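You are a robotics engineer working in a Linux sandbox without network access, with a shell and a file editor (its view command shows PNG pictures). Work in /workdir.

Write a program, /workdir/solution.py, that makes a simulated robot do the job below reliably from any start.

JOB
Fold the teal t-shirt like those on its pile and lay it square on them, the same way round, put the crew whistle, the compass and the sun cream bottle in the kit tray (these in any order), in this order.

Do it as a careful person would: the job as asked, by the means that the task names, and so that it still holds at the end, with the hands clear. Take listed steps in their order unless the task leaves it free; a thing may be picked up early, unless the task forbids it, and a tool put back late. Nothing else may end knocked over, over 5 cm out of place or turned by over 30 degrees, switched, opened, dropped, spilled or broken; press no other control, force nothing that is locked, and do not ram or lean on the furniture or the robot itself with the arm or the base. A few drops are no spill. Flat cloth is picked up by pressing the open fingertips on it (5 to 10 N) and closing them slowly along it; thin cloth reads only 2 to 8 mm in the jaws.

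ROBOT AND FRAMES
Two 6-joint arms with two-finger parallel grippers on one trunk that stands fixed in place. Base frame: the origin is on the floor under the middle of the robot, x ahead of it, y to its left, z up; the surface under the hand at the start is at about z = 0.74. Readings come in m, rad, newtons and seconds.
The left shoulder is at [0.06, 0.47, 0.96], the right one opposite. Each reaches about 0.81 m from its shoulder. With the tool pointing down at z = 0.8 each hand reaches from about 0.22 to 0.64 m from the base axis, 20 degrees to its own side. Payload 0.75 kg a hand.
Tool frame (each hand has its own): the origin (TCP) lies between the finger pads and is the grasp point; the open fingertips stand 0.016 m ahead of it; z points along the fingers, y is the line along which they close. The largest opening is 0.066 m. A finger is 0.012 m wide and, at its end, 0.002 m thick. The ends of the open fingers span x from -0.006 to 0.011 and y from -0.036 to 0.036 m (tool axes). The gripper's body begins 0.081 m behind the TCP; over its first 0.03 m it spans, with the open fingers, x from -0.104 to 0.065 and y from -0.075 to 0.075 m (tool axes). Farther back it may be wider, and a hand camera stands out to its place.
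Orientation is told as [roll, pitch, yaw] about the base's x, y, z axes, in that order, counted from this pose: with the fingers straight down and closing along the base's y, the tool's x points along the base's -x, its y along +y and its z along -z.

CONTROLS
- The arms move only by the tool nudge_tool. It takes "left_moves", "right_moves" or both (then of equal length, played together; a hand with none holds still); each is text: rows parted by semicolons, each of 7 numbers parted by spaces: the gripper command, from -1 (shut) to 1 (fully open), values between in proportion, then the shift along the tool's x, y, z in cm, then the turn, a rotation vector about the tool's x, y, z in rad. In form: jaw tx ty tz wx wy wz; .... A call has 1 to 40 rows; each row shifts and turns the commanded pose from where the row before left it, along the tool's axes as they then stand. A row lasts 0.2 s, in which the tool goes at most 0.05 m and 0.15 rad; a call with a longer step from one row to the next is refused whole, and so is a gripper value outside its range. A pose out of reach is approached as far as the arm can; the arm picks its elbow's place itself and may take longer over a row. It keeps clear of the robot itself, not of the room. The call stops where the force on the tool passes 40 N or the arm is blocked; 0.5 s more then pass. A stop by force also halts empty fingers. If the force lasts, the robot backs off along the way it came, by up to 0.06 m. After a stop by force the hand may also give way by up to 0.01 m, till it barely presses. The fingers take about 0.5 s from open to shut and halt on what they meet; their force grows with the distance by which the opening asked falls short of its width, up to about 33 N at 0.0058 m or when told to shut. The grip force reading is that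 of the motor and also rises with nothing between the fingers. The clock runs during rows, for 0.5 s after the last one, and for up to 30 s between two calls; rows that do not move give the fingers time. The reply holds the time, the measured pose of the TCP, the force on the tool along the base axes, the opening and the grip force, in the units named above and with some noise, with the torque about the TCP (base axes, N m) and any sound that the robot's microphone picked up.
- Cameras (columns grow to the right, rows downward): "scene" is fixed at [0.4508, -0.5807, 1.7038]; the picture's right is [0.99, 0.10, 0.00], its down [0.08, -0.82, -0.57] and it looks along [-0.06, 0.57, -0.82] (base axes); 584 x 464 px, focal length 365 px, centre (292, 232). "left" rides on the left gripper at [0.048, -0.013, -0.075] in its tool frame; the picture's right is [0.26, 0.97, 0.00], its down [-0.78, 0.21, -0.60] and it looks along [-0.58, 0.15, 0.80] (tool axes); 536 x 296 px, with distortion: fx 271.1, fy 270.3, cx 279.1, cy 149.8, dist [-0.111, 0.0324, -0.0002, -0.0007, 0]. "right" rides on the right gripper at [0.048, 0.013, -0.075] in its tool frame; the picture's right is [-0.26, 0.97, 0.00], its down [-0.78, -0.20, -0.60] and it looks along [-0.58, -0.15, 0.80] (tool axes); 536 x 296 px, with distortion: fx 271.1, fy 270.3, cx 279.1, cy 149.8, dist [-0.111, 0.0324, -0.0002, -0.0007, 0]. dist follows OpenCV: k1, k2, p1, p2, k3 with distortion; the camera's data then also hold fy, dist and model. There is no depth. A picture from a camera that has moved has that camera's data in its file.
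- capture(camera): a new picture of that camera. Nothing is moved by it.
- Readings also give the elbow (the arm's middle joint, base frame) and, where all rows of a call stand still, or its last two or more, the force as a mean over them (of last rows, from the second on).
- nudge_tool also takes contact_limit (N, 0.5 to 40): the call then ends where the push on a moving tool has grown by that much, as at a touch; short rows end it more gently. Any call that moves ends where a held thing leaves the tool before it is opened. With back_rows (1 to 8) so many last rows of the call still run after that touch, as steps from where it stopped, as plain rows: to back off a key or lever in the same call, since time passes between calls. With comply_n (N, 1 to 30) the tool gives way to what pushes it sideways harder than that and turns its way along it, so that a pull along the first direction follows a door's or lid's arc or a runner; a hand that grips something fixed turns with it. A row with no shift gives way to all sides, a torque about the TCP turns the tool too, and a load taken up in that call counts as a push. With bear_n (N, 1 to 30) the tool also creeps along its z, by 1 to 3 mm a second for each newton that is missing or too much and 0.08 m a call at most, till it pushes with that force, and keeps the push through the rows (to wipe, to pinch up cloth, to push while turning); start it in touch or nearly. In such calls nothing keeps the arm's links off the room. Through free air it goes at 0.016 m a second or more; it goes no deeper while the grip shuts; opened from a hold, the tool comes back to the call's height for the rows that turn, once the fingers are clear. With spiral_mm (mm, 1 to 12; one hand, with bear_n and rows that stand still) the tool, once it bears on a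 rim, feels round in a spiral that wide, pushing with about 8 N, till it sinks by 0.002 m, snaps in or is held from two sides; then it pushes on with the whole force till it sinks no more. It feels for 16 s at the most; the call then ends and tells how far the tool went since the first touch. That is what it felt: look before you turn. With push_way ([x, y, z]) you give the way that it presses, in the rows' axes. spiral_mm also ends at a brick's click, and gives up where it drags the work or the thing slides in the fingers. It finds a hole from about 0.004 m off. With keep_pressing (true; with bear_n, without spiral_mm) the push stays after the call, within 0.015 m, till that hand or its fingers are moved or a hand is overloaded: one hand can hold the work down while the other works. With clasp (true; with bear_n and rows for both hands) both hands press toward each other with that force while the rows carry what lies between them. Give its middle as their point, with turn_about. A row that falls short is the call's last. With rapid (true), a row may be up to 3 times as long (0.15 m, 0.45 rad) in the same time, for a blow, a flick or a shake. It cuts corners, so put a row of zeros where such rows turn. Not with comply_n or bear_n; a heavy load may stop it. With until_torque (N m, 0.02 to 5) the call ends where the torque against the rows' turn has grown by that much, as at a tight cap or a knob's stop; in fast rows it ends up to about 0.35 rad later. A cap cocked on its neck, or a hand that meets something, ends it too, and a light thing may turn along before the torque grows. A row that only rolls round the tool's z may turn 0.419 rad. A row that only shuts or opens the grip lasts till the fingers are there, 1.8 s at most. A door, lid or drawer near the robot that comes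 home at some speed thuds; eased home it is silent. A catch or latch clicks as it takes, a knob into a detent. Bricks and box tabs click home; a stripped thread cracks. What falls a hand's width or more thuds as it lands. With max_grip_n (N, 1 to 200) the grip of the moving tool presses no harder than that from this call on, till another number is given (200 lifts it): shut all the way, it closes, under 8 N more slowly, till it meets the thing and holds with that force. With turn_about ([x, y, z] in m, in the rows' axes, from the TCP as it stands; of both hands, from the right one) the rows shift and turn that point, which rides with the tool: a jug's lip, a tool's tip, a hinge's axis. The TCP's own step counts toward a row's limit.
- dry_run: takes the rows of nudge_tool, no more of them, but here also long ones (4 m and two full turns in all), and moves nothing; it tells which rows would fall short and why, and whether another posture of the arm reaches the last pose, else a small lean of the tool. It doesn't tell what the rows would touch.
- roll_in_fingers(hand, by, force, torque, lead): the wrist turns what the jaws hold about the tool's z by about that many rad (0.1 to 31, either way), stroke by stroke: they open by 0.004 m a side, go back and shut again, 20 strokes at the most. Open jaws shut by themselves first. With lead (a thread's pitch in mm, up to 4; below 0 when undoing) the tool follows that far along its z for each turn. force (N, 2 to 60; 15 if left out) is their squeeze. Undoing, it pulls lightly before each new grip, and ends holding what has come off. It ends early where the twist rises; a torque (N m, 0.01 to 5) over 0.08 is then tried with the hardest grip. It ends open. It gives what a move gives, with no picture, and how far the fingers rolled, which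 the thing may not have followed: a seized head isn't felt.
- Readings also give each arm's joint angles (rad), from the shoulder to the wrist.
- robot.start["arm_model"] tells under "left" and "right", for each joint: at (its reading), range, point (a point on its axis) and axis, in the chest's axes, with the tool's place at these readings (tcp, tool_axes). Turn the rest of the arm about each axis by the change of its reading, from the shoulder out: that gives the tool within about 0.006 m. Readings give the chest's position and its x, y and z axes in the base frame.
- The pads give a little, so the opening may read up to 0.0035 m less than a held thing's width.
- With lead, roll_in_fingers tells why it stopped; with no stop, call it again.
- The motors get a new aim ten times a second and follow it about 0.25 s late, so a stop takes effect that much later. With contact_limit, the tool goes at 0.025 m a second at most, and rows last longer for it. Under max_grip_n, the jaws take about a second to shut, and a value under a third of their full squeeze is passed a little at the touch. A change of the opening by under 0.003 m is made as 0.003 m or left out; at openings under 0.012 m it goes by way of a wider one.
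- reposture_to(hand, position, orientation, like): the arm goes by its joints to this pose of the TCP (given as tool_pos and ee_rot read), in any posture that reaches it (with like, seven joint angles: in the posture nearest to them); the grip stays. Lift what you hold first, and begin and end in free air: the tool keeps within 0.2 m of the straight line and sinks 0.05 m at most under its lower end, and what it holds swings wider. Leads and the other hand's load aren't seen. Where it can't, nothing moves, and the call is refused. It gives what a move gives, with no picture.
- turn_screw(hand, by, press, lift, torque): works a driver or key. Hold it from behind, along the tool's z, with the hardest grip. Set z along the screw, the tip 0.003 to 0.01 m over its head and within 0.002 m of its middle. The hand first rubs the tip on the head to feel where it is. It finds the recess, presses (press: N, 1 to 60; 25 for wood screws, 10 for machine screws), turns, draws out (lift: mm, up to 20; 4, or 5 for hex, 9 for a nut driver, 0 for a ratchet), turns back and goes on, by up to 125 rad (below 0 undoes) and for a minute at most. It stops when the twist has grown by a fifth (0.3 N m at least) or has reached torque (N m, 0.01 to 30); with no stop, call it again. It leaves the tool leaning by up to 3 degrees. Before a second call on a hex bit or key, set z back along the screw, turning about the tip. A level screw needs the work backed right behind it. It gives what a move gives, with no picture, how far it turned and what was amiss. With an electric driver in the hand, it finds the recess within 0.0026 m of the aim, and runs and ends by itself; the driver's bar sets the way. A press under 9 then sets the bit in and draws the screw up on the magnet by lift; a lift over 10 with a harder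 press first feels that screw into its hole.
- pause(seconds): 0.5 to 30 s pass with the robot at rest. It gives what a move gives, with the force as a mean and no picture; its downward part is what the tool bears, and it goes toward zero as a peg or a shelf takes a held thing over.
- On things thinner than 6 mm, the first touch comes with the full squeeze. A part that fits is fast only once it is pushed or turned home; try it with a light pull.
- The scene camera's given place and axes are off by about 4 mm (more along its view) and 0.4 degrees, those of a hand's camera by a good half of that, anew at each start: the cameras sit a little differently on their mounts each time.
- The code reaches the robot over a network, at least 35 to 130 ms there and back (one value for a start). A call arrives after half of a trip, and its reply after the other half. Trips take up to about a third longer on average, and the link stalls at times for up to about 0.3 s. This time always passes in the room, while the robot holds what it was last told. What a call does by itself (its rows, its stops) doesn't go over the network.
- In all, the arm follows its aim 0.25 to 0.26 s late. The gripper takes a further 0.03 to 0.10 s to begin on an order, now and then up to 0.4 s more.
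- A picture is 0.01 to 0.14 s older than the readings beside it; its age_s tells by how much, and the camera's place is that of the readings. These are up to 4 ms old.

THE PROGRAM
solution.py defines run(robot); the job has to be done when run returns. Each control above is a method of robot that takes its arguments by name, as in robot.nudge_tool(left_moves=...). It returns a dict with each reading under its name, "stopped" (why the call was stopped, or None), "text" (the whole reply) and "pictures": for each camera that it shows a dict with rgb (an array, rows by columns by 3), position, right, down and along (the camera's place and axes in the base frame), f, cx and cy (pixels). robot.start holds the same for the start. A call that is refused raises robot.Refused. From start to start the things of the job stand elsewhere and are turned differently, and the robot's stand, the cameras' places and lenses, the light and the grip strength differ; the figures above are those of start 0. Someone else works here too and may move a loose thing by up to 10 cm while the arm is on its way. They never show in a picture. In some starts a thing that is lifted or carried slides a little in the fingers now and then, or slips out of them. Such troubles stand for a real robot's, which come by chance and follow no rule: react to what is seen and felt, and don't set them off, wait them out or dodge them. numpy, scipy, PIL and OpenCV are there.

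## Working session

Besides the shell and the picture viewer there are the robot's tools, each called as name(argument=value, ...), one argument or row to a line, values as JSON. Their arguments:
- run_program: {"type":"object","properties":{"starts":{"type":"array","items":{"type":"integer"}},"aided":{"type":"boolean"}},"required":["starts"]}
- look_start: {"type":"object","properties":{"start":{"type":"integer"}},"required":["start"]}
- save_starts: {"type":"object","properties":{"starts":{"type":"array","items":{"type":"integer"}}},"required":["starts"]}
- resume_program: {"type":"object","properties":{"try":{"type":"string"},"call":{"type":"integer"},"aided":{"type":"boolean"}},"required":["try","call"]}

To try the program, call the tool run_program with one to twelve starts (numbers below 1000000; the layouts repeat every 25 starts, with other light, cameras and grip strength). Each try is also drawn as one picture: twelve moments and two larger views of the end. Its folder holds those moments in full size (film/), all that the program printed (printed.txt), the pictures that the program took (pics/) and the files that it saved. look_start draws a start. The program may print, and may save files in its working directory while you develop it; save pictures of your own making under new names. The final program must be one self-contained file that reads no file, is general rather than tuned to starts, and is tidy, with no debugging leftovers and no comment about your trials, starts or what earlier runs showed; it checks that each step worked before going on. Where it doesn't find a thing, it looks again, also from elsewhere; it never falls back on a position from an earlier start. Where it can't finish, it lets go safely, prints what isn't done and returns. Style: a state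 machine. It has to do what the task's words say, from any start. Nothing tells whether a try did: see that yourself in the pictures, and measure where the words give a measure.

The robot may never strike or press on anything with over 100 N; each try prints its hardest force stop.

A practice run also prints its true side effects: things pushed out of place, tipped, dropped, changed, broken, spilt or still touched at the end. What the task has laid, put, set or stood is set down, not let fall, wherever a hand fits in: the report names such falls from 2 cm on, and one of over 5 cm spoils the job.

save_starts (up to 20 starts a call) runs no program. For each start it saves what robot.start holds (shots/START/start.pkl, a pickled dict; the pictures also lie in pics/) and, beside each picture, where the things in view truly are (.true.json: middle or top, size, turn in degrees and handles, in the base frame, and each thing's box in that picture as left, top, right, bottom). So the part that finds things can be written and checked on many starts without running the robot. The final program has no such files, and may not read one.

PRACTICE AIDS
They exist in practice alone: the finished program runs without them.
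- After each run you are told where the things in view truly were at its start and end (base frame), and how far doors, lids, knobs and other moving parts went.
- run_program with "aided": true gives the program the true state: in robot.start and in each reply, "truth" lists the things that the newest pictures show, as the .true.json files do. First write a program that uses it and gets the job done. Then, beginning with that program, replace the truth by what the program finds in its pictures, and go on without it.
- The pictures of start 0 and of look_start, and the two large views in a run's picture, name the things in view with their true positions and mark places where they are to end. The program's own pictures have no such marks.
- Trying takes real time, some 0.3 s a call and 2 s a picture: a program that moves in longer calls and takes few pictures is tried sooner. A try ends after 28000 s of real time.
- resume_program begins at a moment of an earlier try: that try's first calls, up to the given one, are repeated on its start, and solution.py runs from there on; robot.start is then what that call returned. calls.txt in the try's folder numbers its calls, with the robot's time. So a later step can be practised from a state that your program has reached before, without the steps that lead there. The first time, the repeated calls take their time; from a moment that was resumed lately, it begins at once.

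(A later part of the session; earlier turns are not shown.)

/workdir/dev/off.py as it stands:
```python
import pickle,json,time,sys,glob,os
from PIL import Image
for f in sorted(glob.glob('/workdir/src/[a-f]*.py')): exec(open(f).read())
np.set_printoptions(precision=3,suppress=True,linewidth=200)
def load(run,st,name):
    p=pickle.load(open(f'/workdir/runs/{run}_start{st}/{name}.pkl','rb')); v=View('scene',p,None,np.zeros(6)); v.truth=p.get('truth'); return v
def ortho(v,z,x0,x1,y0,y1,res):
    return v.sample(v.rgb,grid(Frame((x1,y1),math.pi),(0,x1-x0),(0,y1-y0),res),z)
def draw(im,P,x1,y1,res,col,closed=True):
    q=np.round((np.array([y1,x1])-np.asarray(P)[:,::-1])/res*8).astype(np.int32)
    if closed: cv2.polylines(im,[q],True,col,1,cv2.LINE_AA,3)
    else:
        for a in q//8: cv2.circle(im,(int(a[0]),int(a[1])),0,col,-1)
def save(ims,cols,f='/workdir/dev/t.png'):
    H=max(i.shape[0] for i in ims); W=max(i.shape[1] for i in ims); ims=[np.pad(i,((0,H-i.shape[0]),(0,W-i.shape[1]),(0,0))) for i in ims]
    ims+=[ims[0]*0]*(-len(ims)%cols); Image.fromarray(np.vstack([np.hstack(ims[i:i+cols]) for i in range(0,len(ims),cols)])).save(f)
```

run_program(
  starts=[650,651,652,663,666,667],
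  aided=true,
)

```text
start 650: the program ran to its end; ended at 273 s after 179 calls; force stops 2, the hardest at 44 N; side effects: none; picture: runs/041_start650/film.png
truly, at the start (base frame, m): teal t-shirt middle [0.461, 0.05, 0.742], its own corners (two of the hem, then the upper outer ends) [[0.23, -0.117, 0.742], [0.23, 0.216, 0.742], [0.576, 0.302, 0.743], [0.576, -0.202, 0.743]], the middle of its top edge [0.664, 0.05, 0.742], 100% lying open; crew whistle middle [0.37, 0.589, 0.75], turned -113.0 degrees; kit tray top [0.375, 0.354, 0.744], turned -97.0 degrees; compass middle [0.272, 0.612, 0.749], turned 41.0 degrees; sun cream bottle middle [0.575, -0.423, 0.783], turned 8.0 degrees; kit tray middle [0.375, 0.354, 0.757], turned -97.0 degrees
truly, at the end (base frame, m): teal t-shirt middle [0.62, -0.005, 0.753], its own corners (two of the hem, then the upper outer ends) [[0.551, -0.023, 0.749], [0.551, 0.016, 0.75], [0.579, -0.047, 0.753], [0.591, 0.032, 0.761]], the middle of its top edge [0.502, -0.021, 0.748], 28% lying open; crew whistle middle [0.37, 0.589, 0.75], turned -113.0 degrees; kit tray top [0.339, 0.386, 0.744], turned -99.0 degrees; compass middle [0.272, 0.612, 0.749], turned 41.0 degrees; sun cream bottle middle [0.583, -0.473, 0.754], turned 8.0 degrees; folded teal t-shirt middle [0.389, -0.347, 0.771], turned -77.0 degrees; kit tray middle [0.339, 0.386, 0.757], turned -99.0 degrees; folded teal t-shirt middle [0.388, -0.338, 0.75], turned -79.0 degrees
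swing: faked cloth slip
swing: the cloth could not be pinched
swing: the cloth could not be pinched
check_packet: the folded shirt is not to be seen
Not done: the t-shirt is not folded square onto its pile; the compass is not in the kit tray; the whistle is not in the kit tray; the sun cream bottle is not in the kit tray

start 651: the program ran to its end; ended at 195 s after 113 calls; force stops 0; side effects: none; picture: runs/041_start651/film.png
truly, at the start (base frame, m): teal t-shirt middle [0.461, 0.05, 0.742], its own corners (two of the hem, then the upper outer ends) [[0.229, -0.117, 0.742], [0.23, 0.216, 0.742], [0.576, 0.302, 0.743], [0.576, -0.203, 0.743]], the middle of its top edge [0.664, 0.05, 0.742], 100% lying open; crew whistle middle [0.237, 0.548, 0.75], turned -21.0 degrees; kit tray top [0.319, 0.339, 0.744], turned -88.0 degrees; compass middle [0.388, 0.487, 0.749], turned 152.0 degrees; sun cream bottle middle [0.611, -0.25, 0.783], turned -87.0 degrees; kit tray middle [0.319, 0.339, 0.757], turned -88.0 degrees; folded teal t-shirt middle [0.337, -0.302, 0.771], turned -91.0 degrees; folded teal t-shirt middle [0.336, -0.301, 0.75], turned -94.0 degrees
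truly, at the end (base frame, m): teal t-shirt middle [0.325, -0.245, 0.782], its own corners (two of the hem, then the upper outer ends) [[0.357, -0.116, 0.75], [0.395, -0.163, 0.756], [0.386, -0.283, 0.785], [0.384, -0.201, 0.782]], the middle of its top edge [0.428, -0.294, 0.79], 32% lying open; crew whistle middle [0.237, 0.548, 0.75], turned -21.0 degrees; kit tray top [0.319, 0.339, 0.744], turned -88.0 degrees; compass middle [0.388, 0.487, 0.749], turned 152.0 degrees; sun cream bottle middle [0.611, -0.25, 0.783], turned -87.0 degrees; kit tray middle [0.319, 0.339, 0.757], turned -88.0 degrees; folded teal t-shirt middle [0.337, -0.302, 0.771], turned -91.0 degrees; folded teal t-shirt middle [0.336, -0.301, 0.75], turned -94.0 degrees
swing: faked cloth slip
check_stack: the shirt has not come onto the pile
Not done: the t-shirt is not folded square onto its pile; the compass is not in the kit tray; the whistle is not in the kit tray; the sun cream bottle is not in the kit tray

start 652: the program ran to its end; ended at 337 s after 188 calls; force stops 1, the hardest at 47 N; side effects: none; picture: runs/041_start652/film.png
truly, at the start (base frame, m): teal t-shirt middle [0.461, 0.05, 0.742], its own corners (two of the hem, then the upper outer ends) [[0.229, -0.117, 0.742], [0.23, 0.216, 0.742], [0.576, 0.302, 0.743], [0.576, -0.203, 0.743]], the middle of its top edge [0.664, 0.05, 0.742], 100% lying open; crew whistle middle [0.455, 0.477, 0.75], turned 179.0 degrees; kit tray top [0.309, 0.404, 0.744], turned -83.0 degrees; compass middle [0.462, 0.535, 0.749], turned -172.0 degrees; sun cream bottle middle [0.626, -0.336, 0.783], turned 150.0 degrees; kit tray middle [0.309, 0.404, 0.757], turned -83.0 degrees; folded teal t-shirt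 middle [0.367, -0.329, 0.771], turned -104.0 degrees; folded teal t-shirt middle [0.365, -0.327, 0.75], turned -107.0 degrees
truly, at the end (base frame, m): teal t-shirt middle [0.351, -0.325, 0.795], its own corners (two of the hem, then the upper outer ends) [[0.449, -0.315, 0.791], [0.427, -0.369, 0.791], [0.383, -0.328, 0.791], [0.354, -0.385, 0.795]], the middle of its top edge [0.455, -0.357, 0.783], 27% lying open; crew whistle middle [0.335, 0.369, 0.754], turned -177.0 degrees; kit tray top [0.31, 0.404, 0.744], turned -83.0 degrees; compass middle [0.329, 0.434, 0.753], turned 148.0 degrees; sun cream bottle middle [0.278, 0.401, 0.787], turned -172.0 degrees; kit tray middle [0.31, 0.404, 0.757], turned -83.0 degrees; folded teal t-shirt middle [0.367, -0.329, 0.771], turned -104.0 degrees; folded teal t-shirt middle [0.365, -0.327, 0.75], turned -107.0 degrees
swing: faked cloth slip
put_in_tray: the whistle met something on its way down
The job is done.

start 663: the program ran to its end; ended at 347 s after 194 calls; force stops 0; side effects: none; picture: runs/041_start663/film.png
truly, at the start (base frame, m): teal t-shirt middle [0.461, 0.05, 0.742], its own corners (two of the hem, then the upper outer ends) [[0.23, -0.117, 0.742], [0.23, 0.216, 0.742], [0.576, 0.302, 0.743], [0.576, -0.202, 0.743]], the middle of its top edge [0.664, 0.05, 0.742], 100% lying open; crew whistle middle [0.334, 0.594, 0.75], turned 42.0 degrees; kit tray top [0.311, 0.379, 0.744], turned -75.0 degrees; compass middle [0.535, 0.376, 0.749], turned -84.0 degrees; sun cream bottle middle [0.542, -0.271, 0.783], turned 34.0 degrees; folded teal t-shirt middle [0.364, -0.298, 0.771], turned -81.0 degrees; kit tray middle [0.311, 0.379, 0.757], turned -75.0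 degrees; folded teal t-shirt middle [0.364, -0.29, 0.75], turned -84.0 degrees
truly, at the end (base frame, m): teal t-shirt middle [0.353, -0.309, 0.795], its own corners (two of the hem, then the upper outer ends) [[0.427, -0.272, 0.791], [0.428, -0.315, 0.793], [0.388, -0.299, 0.786], [0.378, -0.34, 0.795]], the middle of its top edge [0.466, -0.295, 0.783], 27% lying open; crew whistle middle [0.346, 0.353, 0.754], turned 17.0 degrees; kit tray top [0.311, 0.379, 0.744], turned -75.0 degrees; compass middle [0.323, 0.419, 0.753], turned -158.0 degrees; sun cream bottle middle [0.273, 0.378, 0.765], turned 122.0 degrees; kit tray middle [0.311, 0.379, 0.757], turned -75.0 degrees; folded teal t-shirt middle [0.364, -0.298, 0.771], turned -81.0 degrees; folded teal t-shirt middle [0.364, -0.29, 0.75], turned -84.0 degrees
swing: faked cloth slip
put_in_tray: the sun cream bottle met something on its way down
The job is done.

start 666: the program ran to its end; ended at 329 s after 178 calls; force stops 0; side effects: none; picture: runs/041_start666/film.png
truly, at the start (base frame, m): teal t-shirt middle [0.461, 0.05, 0.742], its own corners (two of the hem, then the upper outer ends) [[0.229, -0.117, 0.742], [0.23, 0.216, 0.742], [0.576, 0.302, 0.743], [0.576, -0.203, 0.743]], the middle of its top edge [0.664, 0.05, 0.742], 100% lying open; crew whistle middle [0.445, 0.491, 0.75], turned 101.0 degrees; kit tray top [0.326, 0.359, 0.744], turned -89.0 degrees; compass middle [0.356, 0.561, 0.749], turned 14.0 degrees; sun cream bottle middle [0.609, -0.232, 0.783], turned -132.0 degrees; kit tray middle [0.326, 0.359, 0.757], turned -89.0 degrees; folded teal t-shirt middle [0.424, -0.339, 0.771], turned -75.0 degrees; folded teal t-shirt middle [0.422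, -0.33, 0.75], turned -78.0 degrees
truly, at the end (base frame, m): teal t-shirt middle [0.405, -0.348, 0.795], its own corners (two of the hem, then the upper outer ends) [[0.462, -0.32, 0.79], [0.467, -0.365, 0.791], [0.451, -0.304, 0.793], [0.457, -0.383, 0.798]], the middle of its top edge [0.509, -0.296, 0.783], 28% lying open; crew whistle middle [0.346, 0.321, 0.754], turned 180.0 degrees; kit tray top [0.326, 0.358, 0.744], turned -89.0 degrees; compass middle [0.34, 0.39, 0.753], turned -168.0 degrees; sun cream bottle middle [0.288, 0.358, 0.787], turned -178.0 degrees; kit tray middle [0.326, 0.358, 0.757], turned -89.0 degrees; folded teal t-shirt middle [0.424, -0.341, 0.771], turned -75.0 degrees; folded teal t-shirt middle [0.422, -0.33, 0.75], turned -78.0 degrees
put_in_tray: the compass met something on its way down
The job is done.

start 667: the program ran to its end; ended at 282 s after 157 calls; force stops 0; side effects: none; picture: runs/041_start667/film.png
truly, at the start (base frame, m): teal t-shirt middle [0.461, 0.05, 0.742], its own corners (two of the hem, then the upper outer ends) [[0.229, -0.117, 0.742], [0.23, 0.216, 0.742], [0.576, 0.302, 0.743], [0.576, -0.203, 0.743]], the middle of its top edge [0.664, 0.05, 0.742], 100% lying open; crew whistle middle [0.526, 0.451, 0.75], turned 164.0 degrees; kit tray top [0.316, 0.355, 0.744], turned -83.0 degrees; compass middle [0.292, 0.576, 0.749], turned -165.0 degrees; sun cream bottle middle [0.54, -0.305, 0.783], turned -29.0 degrees; kit tray middle [0.316, 0.355, 0.757], turned -83.0 degrees; folded teal t-shirt middle [0.348, -0.291, 0.771], turned -93.0 degrees; folded teal t-shirt middle [0.347, -0.29, 0.75], turned -95.0 degrees
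truly, at the end (base frame, m): teal t-shirt middle [0.335, -0.294, 0.794], its own corners (two of the hem, then the upper outer ends) [[0.413, -0.272, 0.791], [0.404, -0.317, 0.79], [0.381, -0.284, 0.788], [0.369, -0.345, 0.795]], the middle of its top edge [0.453, -0.304, 0.783], 28% lying open; crew whistle middle [0.345, 0.33, 0.754], turned -170.0 degrees; kit tray top [0.316, 0.355, 0.744], turned -83.0 degrees; compass middle [0.327, 0.393, 0.753], turned 116.0 degrees; sun cream bottle middle [0.272, 0.357, 0.787], turned 10.0 degrees; kit tray middle [0.316, 0.355, 0.757], turned -83.0 degrees; folded teal t-shirt middle [0.348, -0.291, 0.771], turned -93.0 degrees; folded teal t-shirt middle [0.347, -0.29, 0.75], turned -95.0 degrees
The job is done.
```

```bash
cd /workdir && for s in 650 651 652 663 666 667; do echo == $s; grep "PINCH\|FAULT\|STACK\|SAID\|measure_packet.*(0.[0-9]*,\(0\|-0.0\|-0.1\)\|NONE\|STOP.*40 N\|STOP.*passed" runs/041_start$s/log.txt | cut -c1-130 | head -24; done; grep -B3 -A2 "STOP" runs/041_start652/log.txt | cut -c1-150 | head -40
```

```text
== 650
   press_and_close PINCH fold_hem {'l': 0.0026, 'r': 0.0023}
   press_and_close PINCH fold_sleeves {'l': 0.0031, 'r': 0.0034}
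   press_and_close PINCH fold_in_half {'l': 0.0039, 'r': 0.0055}
   measure_packet check_packet_r0 (0.469,0.051,3.16) L=0.200 W=0.185 rel [ 0.008 -0.004] 0.03
   press_and_close PINCH swing {'l': 0.0039}
FAULT swing
SAID swing: faked cloth slip
   measure_packet check_packet_r2 (0.509,0.039,3.18) L=0.221 W=0.187 rel [-0.04   0.014] 0.01
   measure_packet check_packet_r3 (0.535,0.139,-1.46) L=0.197 W=0.193 rel [ 0.031 -0.035] 0.55
   measure_packet check_packet_r4 (0.642,0.066,3.32) L=0.196 W=0.186 rel [-0.01  -0.002] -0.04
   press_and_close PINCH swing {'l': 0.0538}
      ! STOP stopped in row 6 (left hand): the force on the tool passed its limit at 40 N (the readings are from after the stop); 
      ! STOP stopped in row 33 (left hand): the force on the tool passed its limit at 44 N (the readings are from after the stop);
   press_and_close PINCH swing {'l': 0.0538}
   press_and_close PINCH swing {'l': 0.0538}
   press_and_close PINCH swing {'l': 0.0538}
SAID swing: the cloth could not be pinched
   measure_packet check_packet_r6 (0.727,0.004,3.20) L=0.235 W=0.186 rel [-0.073  0.076] -0.11
   measure_packet check_packet_r7 (0.727,0.009,3.25) L=0.236 W=0.183 rel [-0.015 -0.011] 0.04
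   press_and_close PINCH swing {'r': 0.0517}
   press_and_close PINCH swing {'r': 0.0541}
   press_and_close PINCH swing {'r': 0.0538}
   press_and_close PINCH swing {'r': 0.0541}
SAID swing: the cloth could not be pinched
== 651
   press_and_close PINCH fold_hem {'l': 0.0035, 'r': 0.0022}
   press_and_close PINCH fold_sleeves {'l': 0.0029, 'r': 0.0022}
   press_and_close PINCH fold_in_half {'l': 0.0029, 'r': 0.0039}
   measure_packet check_packet_r0 (0.471,0.048,3.06) L=0.235 W=0.190 rel [0.006 0.005] -0.07
   press_and_close PINCH swing {'l': 0.0076}
FAULT swing
SAID swing: faked cloth slip
   measure_packet NONE
   measure_packet check_packet_r4 (0.566,0.211,-2.10) L=0.232 W=0.193 rel [-0.012 -0.05 ] 0.37
   press_and_close PINCH swing {'l': 0.0076}
   measure_packet check_packet_r6 (0.273,0.096,-0.02) L=0.231 W=0.192 rel [0.006 0.003] -0.00
   press_and_close PINCH stack {'r': 0.005}
   lie_on_pile STACK (np.float64(0.08650231556764962), True)
   lie_on_pile STACK (np.float64(0.0982932819657669), True)
SAID check_stack: the shirt has not come onto the pile
SAID Not done: the t-shirt is not folded square onto its pile; the compass is not in the kit tray; the whistle is not in the kit t
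== 652
   press_and_close PINCH fold_hem {'l': 0.0029, 'r': 0.0025}
   press_and_close PINCH fold_sleeves {'l': 0.0029, 'r': 0.0025}
   press_and_close PINCH fold_in_half {'l': 0.0027, 'r': 0.0034}
   measure_packet check_packet_r0 (0.478,0.044,3.16) L=0.225 W=0.182 rel [-0.001  0.   ] 0.03
   press_and_close PINCH swing {'l': 0.0084}
FAULT swing
SAID swing: faked cloth slip
   measure_packet NONE
   measure_packet check_packet_r3 (0.372,0.199,-0.97) L=0.219 W=0.180 rel [-0.002  0.012] -0.06
   press_and_close PINCH swing {'l': 0.0036}
   measure_packet check_packet_r5 (0.290,0.128,-0.36) L=0.218 W=0.183 rel [ 0.002 -0.006] -0.11
   press_and_close PINCH stack {'r': 0.008}
   lie_on_pile STACK (np.float64(0.011049710609165306), True)
FAULT tray
      ! STOP stopped in row 2 (left hand): the force on the tool passed its limit at 47 N (the readings are from after the stop); 
SAID put_in_tray: the whistle met something on its way down
SAID The job is done.
== 663
   press_and_close PINCH fold_hem {'l': 0.003, 'r': 0.0025}
   press_and_close PINCH fold_sleeves {'l': 0.003, 'r': 0.0022}
   press_and_close PINCH fold_in_half {'l': 0.0032, 'r': 0.0032}
   measure_packet check_packet_r0 (0.472,0.028,3.03) L=0.209 W=0.187 rel [0.005 0.024] -0.12
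   press_and_close PINCH swing {'l': 0.0037}
FAULT swing
SAID swing: faked cloth slip
   measure_packet NONE
   measure_packet check_packet_r3 (0.611,0.147,3.82) L=0.228 W=0.184 rel [-0.008 -0.035] 0.33
   press_and_close PINCH swing {'l': 0.0067}
   measure_packet check_packet_r5 (0.260,0.021,0.18) L=0.223 W=0.185 rel [ 0.001 -0.008] 0.02
   press_and_close PINCH stack {'r': 0.0065}
   lie_on_pile STACK (np.float64(0.018540088139110664), True)
FAULT tray
SAID put_in_tray: the sun cream bottle met something on its way down
SAID The job is done.
== 666
   press_and_close PINCH fold_hem {'l': 0.0027, 'r': 0.0024}
   press_and_close PINCH fold_sleeves {'l': 0.0039, 'r': 0.0024}
   press_and_close PINCH fold_in_half {'l': 0.0037, 'r': 0.0054}
FAULT guess
   measure_packet NONE
   measure_packet check_packet_r1 (0.471,0.045,3.10) L=0.245 W=0.188 rel [-0.023 -0.041] 0.18
   press_and_close PINCH swing {'l': 0.0037}
FAULT guess
   measure_packet check_packet_r4 (0.252,0.002,0.29) L=0.237 W=0.185 rel [-0.081 -0.039] -0.27
   measure_packet check_packet_r5 (0.251,-0.001,0.26) L=0.235 W=0.186 rel [-0.015 -0.01 ] 0.02
   press_and_close PINCH stack {'r': 0.0066}
   lie_on_pile STACK (np.float64(0.013323196687303598), True)
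FAULT tray
SAID put_in_tray: the compass met something on its way down
SAID The job is done.
== 667
   press_and_close PINCH fold_hem {'l': 0.0024, 'r': 0.0022}
   press_and_close PINCH fold_sleeves {'l': 0.0036, 'r': 0.0024}
   press_and_close PINCH fold_in_half {'l': 0.0032, 'r': 0.0034}
   measure_packet check_packet_r0 (0.469,0.040,3.11) L=0.205 W=0.186 rel [0.009 0.02 ] -0.05
   press_and_close PINCH swing {'l': 0.0064}
   measure_packet check_packet_r3 (0.244,0.060,0.07) L=0.228 W=0.185 rel [-0.01  -0.006] 0.12
   press_and_close PINCH stack {'r': 0.0068}
   lie_on_pile STACK (np.float64(0.013441757931360154), True)
SAID The job is done.
FAULT tray
carry      c127 t=233/2274 l [0.355 0.317 0.787] e=[-2. -0. -4.] yaw=0.1 tilt=0 F=[ 6. -3. -3.] gap=0.0219
lower      c128 t=233/2276 l [0.357 0.315 0.786] e=[ 0. -2.  3.] yaw=0.1 tilt=1 F=[1. 0. 3.] gap=0.0219
      ! STOP stopped in row 4 (left hand): the force on the tool changed by as much as was asked; the commanded pose now lies on the row's line, as fa
lower      c129 t=235/2279 l [0.356 0.317 0.776] e=[-2.  2. 28.] yaw=0.1 tilt=1 F=[ 1. -1.  6.] gap=0.0219
lower      c130 t=236/2281 l [0.356 0.317 0.776] e=[0. 0. 4.] yaw=0.1 tilt=1 F=[-2.  2. 21.] gap=0.0219
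      ! STOP stopped in row 2 (left hand): the force on the tool passed its limit at 47 N (the readings are from after the stop); the commanded pose i
lower      c131 t=237/2284 l [0.357 0.316 0.776] e=[ 1. -1. 28.] yaw=0.1 tilt=1 F=[-1. -0.  4.] gap=0.0219
set_down   c132 t=238/2286 l [0.357 0.318 0.79 ] e=[ 0.  0. -2.] yaw=0.1 tilt=1 F=[-1. -0. -4.] gap=0.0219
--
STATE pass_on c132
carry      c133 t=242/2295 l [0.397 0.002 0.787] e=[-3.  2.  0.] yaw=0.0 tilt=0 F=[-8. 10. -0.] gap=0.0219
lower      c134 t=242/2296 l [ 0.4   -0.001  0.783] e=[-1. -1. -1.] yaw=0.0 tilt=1 F=[-8. 11.  1.] gap=0.0219
      ! STOP stopped in row 9 (left hand): the force on the tool changed by as much as was asked; the commanded pose now lies on the row's line, as fa
lower      c135 t=246/2301 l [0.4   0.001 0.743] e=[ 1.  3. -0.] yaw=0.0 tilt=1 F=[-3.  4.  0.] gap=0.0219
set_down   c137 t=249/2307 l [ 0.398 -0.001  0.922] e=[-2. -2.  2.] yaw=0.0 tilt=4 F=[  8. -12.   2.] gap=0.0357
--
STATE put_in_tray c175
carry      c177 t=319/2460 l [0.279 0.395 0.823] e=[-2. -1.  0.] yaw=0.1 tilt=0 F=[ 5. -3. -3.] gap=0.0272
lower      c178 t=320/2463 l [0.282 0.398 0.818] e=[ 1.  1. -1.] yaw=0.1 tilt=0 F=[-1.  0.  2.] gap=0.0272
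      ! STOP stopped in row 9 (left hand): the force on the tool changed by as much as was asked; the commanded pose now lies on the row's line, as fa
lower      c179 t=322/2471 l [0.282 0.397 0.78 ] e=[ 0. -1.  1.] yaw=0.1 tilt=0 F=[-2.  0.  7.] gap=0.0272
set_down   c181 t=326/2478 l [0.282 0.396 0.92 ] e=[-0. -1. -0.] yaw=0.1 tilt=0 F=[ 1. -1. -4.] gap=0.0412
```

View /workdir/runs/041_start650/film.png

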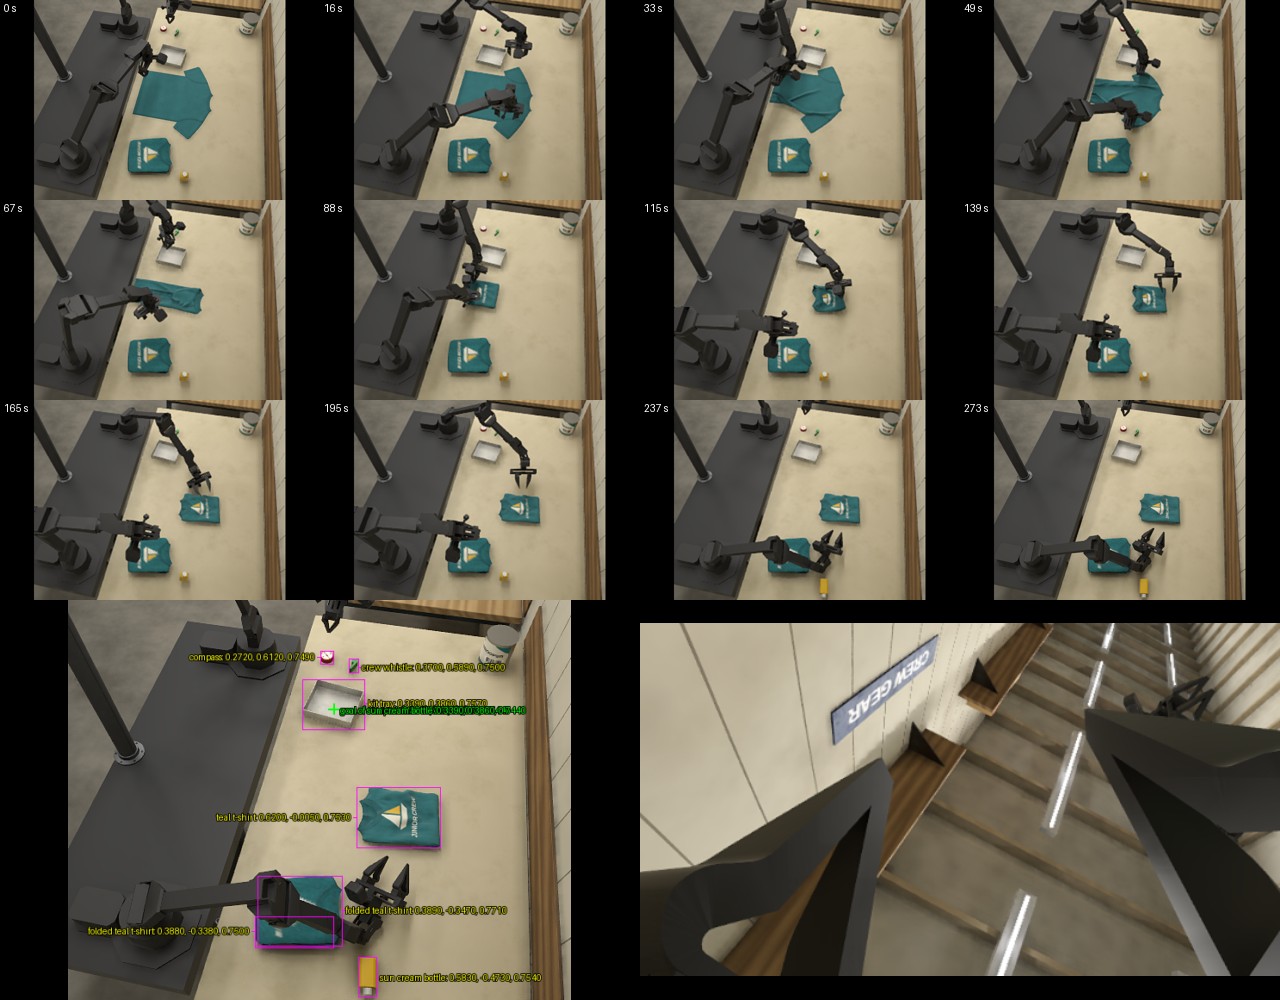

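```bash
cd /workdir && for d in runs/03[4-9]_start* runs/04[01]_start*; do [ -f $d/log.txt ] || continue; echo -n "${d#runs/} " | sed 's/_start/\//'; grep "PINCH stack" $d/log.txt | sed "s/.*'r': //; s/}//" | tr '\n' ' '; awk '/STATE stack/{f=1} f' $d/log.txt | grep "^draw " | head -1 | sed 's/.*gap=/d/' | tr '\n' ' '; grep STACK $d/log.txt | head -1 | sed 's/np.float64//g; s/.*STACK ((*\(0.[0-9]\{1,3\}\).*/o\1/' | tr '\n' ' '; echo -n " | "; done; echo; python dev/q.py 041 | cut -c1-150; N=400 python dev/show.py 041 651,667 4 check_packet_r6:0.38:0.08:0.17:0.755 check_packet_r3:0.36:0.07:0.17:0.755 stack_r0 check_stack_r0:p:0.22:0.79
```

```text
034/300 0.007 d0.0064 STACK [[-94, 107], [123, 79], [99, -106], [-118, -78]]  | 034/301 0.007 d0.0066 STACK [[-115, 89], [107, 100], [117, -97], [-105, -108]]  | 034/302 0.0065 d0.0053 STACK [[-122, 94], [104, 104], [113, -99], [-113, -109]]  | 034/303 0.0066 d0.0053 STACK [[-106, 96], [122, 92], [119, -102], [-109, -98]]  | 034/304 0.0064 d0.0049 STACK [[-110, 94], [120, 100], [125, -93], [-104, -99]]  | 034/308 0.0047 d0.0047 STACK [[-105, 105], [108, 103], [106, -87], [-106, -85]]  | 034/310 0.0077 d0.0068 STACK [[-111, 96], [107, 103], [114, -93], [-104, -100]]  | 034/318 0.0063 d0.0054 STACK [[-99, 100], [116, 91], [108, -105], [-107, -96]]  | 034/320 0.0072 d0.0065 STACK [[-112, 98], [110, 100], [112, -85], [-110, -87]]  | 034/321  | 034/322 0.0057 d0.0049 STACK [[-107, 100], [115, 97], [112, -102], [-110, -99]]  | 034/324 0.0042 d0.0042 STACK [[-105, 89], [107, 86], [104, -89], [-108, -86]]  | 035/324 0.0072 d0.0063 STACK [[-112, 103], [120, 95], [114, -98], [-119, -91]]  | 036/308 0.007 d0.0066 STACK [[-115, 94], [109, 97], [111, -102], [-113, -105]]  | 037/300 0.0544 0.0074 d0.0052 STACK [[-93, 112], [135, 81], [108, -118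], [-120, -87]]  | 038/400 0.0082 d0.0071 o0.012  | 038/405 0.0067 d0.0065 o0.007  | 038/406 0.0076 d0.0073 o0.016  | 038/407 0.0071 d0.0065 o0.018  | 038/408 0.0062 d0.0043 o0.017  | 038/409 0.0074 d0.0069 o0.010  | 038/411 0.0066 d0.0066 o0.006  | 038/412 0.0072 d0.0065 o0.015  | 038/414 0.0077 d0.0072 o0.019  | 038/421 0.0074 d0.007 o0.013  | 038/423 0.0067 d0.0061 o0.015  | 038/424 0.0076 d0.0071 o0.026  | 039/500 0.007 d0.0067 o0.015  | 039/501 0.0067 d0.0065 o0.011  | 039/502 0.0067 d0.0064 o0.010  | 039/503 0.007 d0.0064 o0.012  | 039/504 0.0067 d0.0062 o0.008  | 039/510 0.008 d0.0069 o0.014  | 039/513 0.006 d0.0052 o0.019  | 039/515 0.0067 d0.0062 o0.016  | 039/516 0.0066 d0.0064 o0.020  | 039/517 0.0082 d0.0072 o0.010  | 039/519 0.0078 d0.0074 o0.016  | 039/520 0.007 d0.0062 o0.010  | 040/600 0.0068 d0.0034 o0.076  | 040/601  | 040/602 0.0502 0.0081 d0.0073 o0.030  | 040/613 0.0047 0.0542 0.052 0.0074 d0.0043 o0.031  | 040/616 0.007 d0.0065 o0.017  | 040/617 0.0069 d0.0066 o0.010  | 041/650  | 041/651 0.005 d0.0049 o0.086  | 041/652 0.008 d0.0072 o0.011  | 041/663 0.0065 d0.0053 o0.018  | 041/666 0.0066 d0.0065 o0.013  | 041/667 0.0068 d0.0064 o0.013  | 
650 none
651 l pile-0.02 hem_v -7 -3 +76 hem_u 170 | pre 45 391 +0.06 | top-0.75 neck 91 10 hem 36 163 C 12 -91 105 61 -32 233 -128 102 z0.820 slab 0 0
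652 l pile-0.24 hem_v +6 +5 +10 hem_u 184 | pre -83 432 -0.16 | top-0.04 neck 92 -6 hem 72 5 C -98 -87 83 -95 81 104 -107 93 z0.830 slab 0 0
663 l pile+0.16 hem_v +10 +4 +7 hem_u 174 | pre 46 330 +0.04 | top-0.02 neck 101 -13 hem 63 -5 C -100 -101 98 -93 92 77 -111 82 z0.825 slab 0 0
666 l pile+0.26 hem_v -15 -14 -28 hem_u 160 | pre 29 380 +0.04 | top+0.09 neck 94 21 hem 39 -12 C -111 -86 96 -83 91 82 -116 92 z0.824 slab -1 -2
667 l pile-0.05 hem_v +12 +5 +6 hem_u 175 | pre -26 335 +0.13 | top-0.02 neck 106 -7 hem 61 0 C -100 -93 85 -96 90 80 -116 88 z0.827 slab 0 0
mean [   1.   -0.   14.  -15.   97.    1.  -80.  -92.   93.  -61.   65.  115. -116.   91.  825.]
std  [10.  7. 34. 30.  6. 13. 46.  5.  8. 61. 48. 60.  7.  6.  3.]
```

View /workdir/dev/t.png

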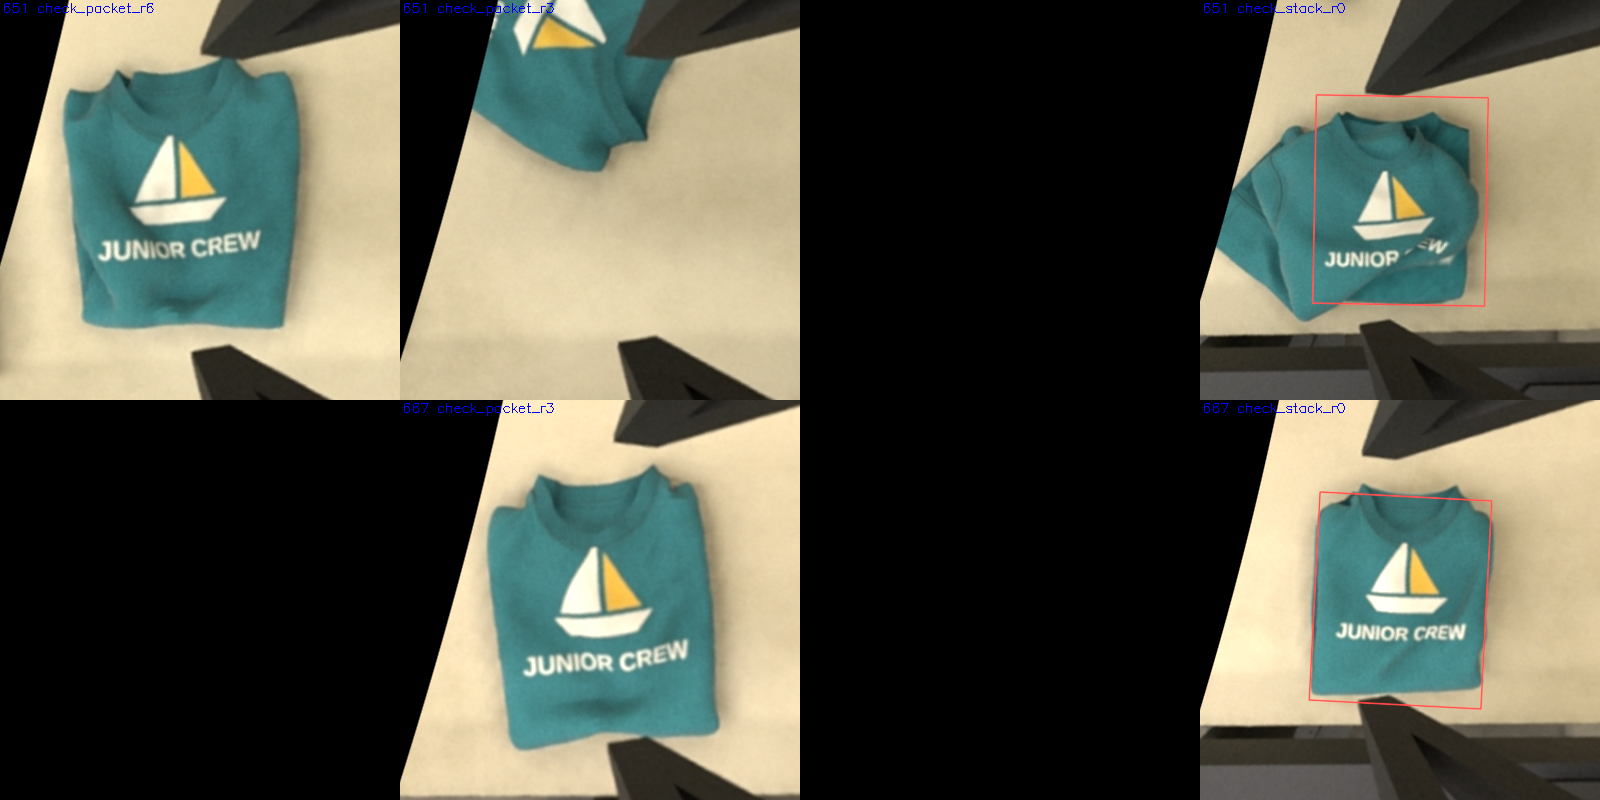

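```bash
cd /workdir && python dev/q.py 034 | grep "^3" | sed 's/hem_v.*| top/top/' | cut -c1-120; for d in 040_start613 040_start602 037_start300; do echo == $d; awk '/STATE stack/{f=1} /STATE check_stack/{f=0} f' runs/$d/log.txt | grep -v "pic\|hover" | cut -c1-140 | head -26; done
```

```text
300 l pile+0.23 top-0.71 neck 93 19 hem 30 179 C -29 -85 118 -32 -35 239 -124 94 z0.818 slab 0 0
301 l pile+0.02 top-0.08 neck 97 9 hem 63 33 C -106 -69 84 -52 93 101 -103 119 z0.827 slab 2 -18
302 l pile-0.23 top-0.13 neck 86 -23 hem 61 9 C -105 -89 74 -95 80 89 -118 94 z0.826 slab 0 -2
303 l pile+0.03 top-0.08 neck 101 -14 hem 63 3 C -105 -88 99 -89 107 71 -105 93 z0.820 slab 0 0
304 l pile+0.02 top-0.07 neck 111 -2 hem 72 18 C -101 -71 95 -89 98 84 -97 99 z0.825 slab 1 -7
308 l pile-0.17 top-0.63 neck 80 31 hem 20 181 C 29 -90 98 138 -48 238 -141 78 z0.819 slab 0 0
310 l pile+0.28 top+0.00 neck 98 -3 hem 79 8 C -94 -94 101 -81 87 102 -107 86 z0.830 slab 1 -1
318 r pile+0.02 top-0.10 neck 100 -1 hem 73 19 C -99 -75 90 -78 95 94 -103 113 z0.823 slab 1 -14
320 r pile-0.05 top-0.02 neck 99 0 hem 66 11 C -100 -83 89 -84 95 88 -113 90 z0.825 slab 0 0
321 none
322 l pile+0.21 top-0.05 neck 101 7 hem 62 13 C -103 -70 91 -92 93 93 -99 106 z0.828 slab 0 -9
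324 l pile-0.14 top-0.64 neck 78 17 hem 8 167 C 27 -89 87 127 -63 221 -147 84 z0.819 slab 0 0
== 040_start613
STATE stack c94
press_and_ c96 t=163/1250 r [ 0.462 -0.032  0.781] e=[-1.  0.  0.] yaw=0.0 tilt=8 F=[1. 2. 2.] gap=0.0628
press_and_ c97 t=164/1263 r [ 0.466 -0.033  0.743] e=[ 3. -1.  4.] yaw=0.0 tilt=7 F=[-12. -10.  11.] gap=0.0634
press_and_ c98 t=166/1294 r [0.469 0.001 0.742] e=[ 7.  3. 11.] yaw=0.0 tilt=10 F=[-1. -4. 12.] gap=0.0047
   press_and_close PINCH stack {'r': 0.0047}
pinch_up   c99 t=168/1310 r [ 0.468 -0.031  0.765] e=[ 5.  1. -1.] yaw=0.0 tilt=8 F=[ 8.  8. -3.] gap=0.0616
press_and_ c102 t=170/1314 r [ 0.464 -0.031  0.79 ] e=[1. 0. 8.] yaw=0.0 tilt=10 F=[1. 2. 2.] gap=0.0616
press_and_ c103 t=171/1326 r [ 0.462 -0.032  0.744] e=[-1. -0.  6.] yaw=0.0 tilt=10 F=[-6. -5. 20.] gap=0.0626
      ! STOP stopped in row 1 (right hand): the force on the tool passed its limit at 40 N (the readings are from after the stop); the comma
press_and_ c104 t=172/1336 r [ 0.463 -0.036  0.743] e=[  2. -35.  12.] yaw=0.0 tilt=9 F=[-5. -5.  0.] gap=0.0542
   press_and_close PINCH stack {'r': 0.0542}
pinch_up   c105 t=173/1348 r [ 0.461 -0.03   0.761] e=[-2.  2. -4.] yaw=0.0 tilt=10 F=[ 6.  7. -3.] gap=0.0621
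press_and_ c108 t=175/1353 r [ 0.461 -0.032  0.783] e=[-2. -0.  2.] yaw=0.0 tilt=6 F=[ -8. -10.   0.] gap=0.0621
press_and_ c109 t=177/1364 r [ 0.462 -0.033  0.742] e=[-1. -1.  4.] yaw=0.0 tilt=5 F=[-6. -5. 12.] gap=0.0626
      ! STOP stopped in row 2 (right hand): the force on the tool passed its limit at 40 N (the readings are from after the stop); the comma
press_and_ c110 t=178/1377 r [ 0.463 -0.03   0.742] e=[  2. -29.  10.] yaw=0.0 tilt=6 F=[6. 9. 2.] gap=0.052
   press_and_close PINCH stack {'r': 0.052}
pinch_up   c111 t=180/1390 r [ 0.462 -0.035  0.762] e=[-1. -3. -2.] yaw=0.0 tilt=5 F=[ 2.  2. -4.] gap=0.0621
press_and_ c114 t=182/1394 r [ 0.462 -0.035  0.78 ] e=[-1. -3. -2.] yaw=0.0 tilt=11 F=[ 9.  9. -3.] gap=0.0621
press_and_ c115 t=183/1401 r [ 0.462 -0.032  0.746] e=[-1.  0.  6.] yaw=0.0 tilt=12 F=[-6. -6.  9.] gap=0.0625
press_and_ c116 t=185/1420 r [0.466 0.002 0.743] e=[ 4.  3. 12.] yaw=0.0 tilt=13 F=[ -8. -10.   5.] gap=0.0074
   press_and_close PINCH stack {'r': 0.0074}
draw       c117 t=191/1504 r [ 0.366 -0.357  0.803] e=[3. 2. 1.] yaw=0.1 tilt=1 F=[-3. -1.  2.] gap=0.0043
let_go     c119 t=194/1533 r [ 0.367 -0.391  0.887] e=[ 0. -1. -1.] yaw=0.1 tilt=0 F=[ 0.  0. -3.] gap=0.0254
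== 040_start602
STATE stack c98
press_and_ c100 t=175/1402 r [0.401 0.058 0.782] e=[-2. -3. -4.] yaw=-0.0 tilt=11 F=[-7. -9.  2.] gap=0.0629
press_and_ c101 t=177/1417 r [0.403 0.062 0.748] e=[1. 1. 6.] yaw=-0.0 tilt=12 F=[ 1.  2. 18.] gap=0.0637
      ! STOP stopped in row 2 (right hand): the force on the tool passed its limit at 40 N (the readings are from after the stop); the comma
press_and_ c102 t=178/1431 r [0.404 0.065 0.748] e=[  1. -26.  16.] yaw=-0.0 tilt=12 F=[2. 4. 3.] gap=0.0502
   press_and_close PINCH stack {'r': 0.0502}
pinch_up   c103 t=179/1443 r [0.4   0.054 0.761] e=[ -2.  -7. -10.] yaw=-0.0 tilt=10 F=[ 6. 10. -3.] gap=0.0624
press_and_ c106 t=181/1452 r [0.403 0.042 0.789] e=[ 1. -1.  4.] yaw=-0.0 tilt=10 F=[2. 1. 2.] gap=0.0624
press_and_ c107 t=183/1469 r [0.398 0.042 0.746] e=[-4. -0.  5.] yaw=-0.0 tilt=9 F=[-10. -13.  20.] gap=0.064
press_and_ c108 t=184/1500 r [0.408 0.08  0.748] e=[ 6.  7. 16.] yaw=-0.0 tilt=17 F=[ 3.  2. 20.] gap=0.0081
   press_and_close PINCH stack {'r': 0.0081}
draw       c109 t=191/1610 r [ 0.348 -0.402  0.799] e=[ 1.  1. -3.] yaw=-0.3 tilt=1 F=[-5. -1.  2.] gap=0.0073
let_go     c111 t=195/1661 r [ 0.342 -0.433  0.889] e=[ 3. -1.  1.] yaw=-0.3 tilt=0 F=[ 1.  2. -3.] gap=0.0255
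== 037_start300
STATE stack c0
press_and_ c2 t=138/758 r [ 0.359 -0.041  0.781] e=[ 1. -1.  1.] yaw=0.3 tilt=9 F=[1. 1. 2.] gap=0.0628
press_and_ c3 t=140/771 r [ 0.358 -0.039  0.747] e=[0. 2. 9.] yaw=0.3 tilt=9 F=[-3. -7. 20.] gap=0.0634
      ! STOP stopped in row 2 (right hand): the force on the tool passed its limit at 40 N (the readings are from after the stop); the comma
press_and_ c4 t=141/779 r [ 0.359 -0.037  0.747] e=[ 10. -26.  15.] yaw=0.3 tilt=9 F=[1. 1. 4.] gap=0.0544
   press_and_close PINCH stack {'r': 0.0544}
pinch_up   c5 t=142/788 r [ 0.356 -0.044  0.757] e=[-2. -3. -8.] yaw=0.3 tilt=8 F=[ 0. -0. -4.] gap=0.0624
press_and_ c8 t=144/797 r [ 0.358 -0.049  0.783] e=[-2. -2.  1.] yaw=0.3 tilt=11 F=[0. 0. 2.] gap=0.0624
press_and_ c9 t=146/806 r [ 0.363 -0.044  0.749] e=[ 3.  2. 10.] yaw=0.3 tilt=11 F=[-6. -8. 13.] gap=0.0628
press_and_ c10 t=147/827 r [ 0.36  -0.012  0.748] e=[ 9.  6. 16.] yaw=0.3 tilt=12 F=[-4. -9. 13.] gap=0.0074
   press_and_close PINCH stack {'r': 0.0074}
draw       c11 t=153/900 r [ 0.413 -0.412  0.801] e=[ 0. -0. -1.] yaw=0.2 tilt=0 F=[ 1. -1.  3.] gap=0.0052
let_go     c13 t=156/922 r [ 0.422 -0.439  0.887] e=[ 2.  1. -1.] yaw=0.2 tilt=0 F=[ 0.  1. -4.] gap=0.0252
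```

```bash
cd /workdir && for d in runs/034_start3{00,01,08,24,22,10} runs/03[89]_start* runs/041_start*; do [ -f $d/log.txt ] || continue; echo -n "${d#runs/} " | sed 's/_start/\//'; awk '/STATE stack/{f=1} /PINCH stack/{f=0} f' $d/log.txt | grep "^press_and_" | tail -n +2 | sed 's/.* r \[ *\([-0-9.]*\) *\([-0-9.]*\) *\([-0-9.]*\) *\] e=\(\[.*\]\) yaw=\(.*\) tilt=\([0-9]*\) F=\(.*\) gap=/z\3 e\4 t\6 F\7 g/' | tr -s ' ' | tr -d '.' | tr '\n' '|'; echo; done
```

```text
034/300 z0748 e[ 1 6 14] t3 F[-4 -7 18] g00622|z075 e[ 9 8 19] t4 F[ -4 -10 17] g0007|
034/301 z0744 e[ 2 3 10] t3 F[-4 -6 14] g00634|z0744 e[ 6 4 14] t4 F[ -4 -10 13] g0007|
034/308 z0747 e[ 3 7 14] t4 F[-5 -9 18] g00636|z075 e[ 9 9 20] t5 F[ -4 -10 16] g00047|
034/324 z0745 e[ 2 4 12] t3 F[-4 -5 13] g00627|z0747 e[ 7 7 17] t4 F[ -4 -12 14] g00042|
034/322 z0743 e[1 3 9] t2 F[-5 -8 14] g00624|z0744 e[ 9 6 13] t3 F[ -4 -10 12] g00057|
034/310 z0744 e[ 3 1 10] t3 F[-4 -5 12] g00642|z0746 e[10 3 15] t3 F[-3 -9 11] g00077|
038/400 z0748 e[-0 1 9] t8 F[-7 -8 17] g00646|z075 e[11 6 16] t9 F[-3 -9 14] g00082|
038/405 z0746 e[ 1 -0 8] t8 F[-0 -3 14] g0064|z0747 e[ 6 3 15] t9 F[ -6 -11 13] g00067|
038/406 z0744 e[1 2 5] t8 F[-3 -6 12] g00632|z0745 e[ 6 5 12] t9 F[ -4 -10 9] g00076|
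038/407 z0743 e[1 0 4] t7 F[-4 -4 17] g00634|z0744 e[ 9 4 11] t9 F[ -4 -10 11] g00071|
038/408 z0749 e[ 0 -1 11] t8 F[-10 -15 20] g00641|z075 e[ 7 6 18] t10 F[ -4 -10 13] g00062|
038/409 z0745 e[ 0 -1 7] t8 F[ -8 -12 19] g00635|z0747 e[ 6 6 15] t9 F[ -5 -10 13] g00074|
038/411 z0744 e[0 2 5] t8 F[-1 -2 11] g00633|z0746 e[ 6 6 13] t9 F[-5 -9 8] g00066|
038/412 z0744 e[0 0 6] t7 F[-6 -9 14] g00636|z0746 e[ 8 2 13] t8 F[ -5 -10 11] g00072|
038/414 z0746 e[2 0 8] t8 F[-2 -3 14] g00645|z0748 e[ 8 5 16] t9 F[ -5 -11 12] g00077|
038/421 z0744 e[1 0 5] t8 F[-3 -4 10] g0064|z0747 e[ 8 5 14] t9 F[ -5 -10 11] g00074|
038/423 z0745 e[2 1 6] t8 F[-6 -6 14] g00645|z0747 e[ 8 6 14] t9 F[-4 -9 12] g00067|
038/424 z0743 e[ 1 -0 4] t7 F[-4 -6 12] g00636|z0745 e[ 7 4 12] t9 F[ -5 -11 11] g00076|
039/500 z0748 e[2 3 9] t8 F[-4 -6 13] g00646|z075 e[12 7 17] t9 F[-4 -9 12] g0007|
039/501 z0743 e[-1 2 4] t8 F[-1 -2 11] g00643|z0745 e[ 5 5 12] t9 F[-5 -9 10] g00067|
039/502 z0746 e[1 2 8] t8 F[-1 -4 10] g00631|z0749 e[ 4 6 17] t9 F[ -6 -10 9] g00067|
039/503 z0742 e[ 0 -2 4] t8 F[-2 -4 7] g0063|z0742 e[ 0 -2 8] t8 F[-5 -5 13] g00632|z0745 e[ 9 2 16] t9 F[ -6 -11 14] g0007|
039/504 z0747 e[-1 1 8] t8 F[ -6 -10 13] g00625|z0747 e[ 6 5 15] t9 F[-4 -9 11] g00067|
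039/510 z0746 e[2 1 7] t8 F[-4 -6 14] g0064|z0749 e[12 4 15] t8 F[-0 -8 12] g0008|
039/513 z0748 e[1 2 9] t8 F[-1 -2 9] g0064|z075 e[ 9 4 17] t9 F[-4 -8 8] g0006|
039/515 z074 e[-0 1 1] t7 F[0 1 4] g00629|z074 e[0 1 7] t7 F[-3 -5 15] g00634|z0742 e[ 7 6 14] t9 F[-4 -9 13] g00067|
039/516 z0743 e[ 0 -0 3] t7 F[-4 -5 12] g00645|z0744 e[ 7 3 10] t8 F[-4 -9 10] g00066|
039/517 z0746 e[0 1 8] t8 F[-5 -9 14] g00646|z0747 e[ 7 6 15] t9 F[ -5 -11 12] g00082|
039/519 z0745 e[0 1 7] t7 F[-6 -9 14] g00644|z0745 e[ 7 4 13] t9 F[ -7 -11 12] g00078|
039/520 z0744 e[-0 0 3] t7 F[-2 -2 16] g0063|z0746 e[ 7 5 10] t9 F[-4 -8 14] g0007|
041/650 
041/651 z0747 e[1 1 9] t8 F[-4 -5 15] g00633|z0748 e[ 6 5 16] t9 F[ -5 -11 12] g0005|
041/652 z0743 e[-0 2 5] t8 F[-3 -6 4] g00631|z0743 e[ 2 5 12] t8 F[-7 -9 9] g00631|z0745 e[ 5 9 20] t10 F[ -6 -10 10] g0008|
041/663 z0744 e[1 1 5] t8 F[-2 -2 12] g00645|z0746 e[ 8 2 13] t9 F[-3 -9 10] g00065|
041/666 z0743 e[2 0 4] t8 F[-3 -3 13] g00632|z0744 e[ 7 4 10] t8 F[ -4 -10 10] g00066|
041/667 z0746 e[-1 2 7] t8 F[-3 -7 14] g00648|z0748 e[ 6 5 15] t9 F[-6 -9 12] g00068|
```

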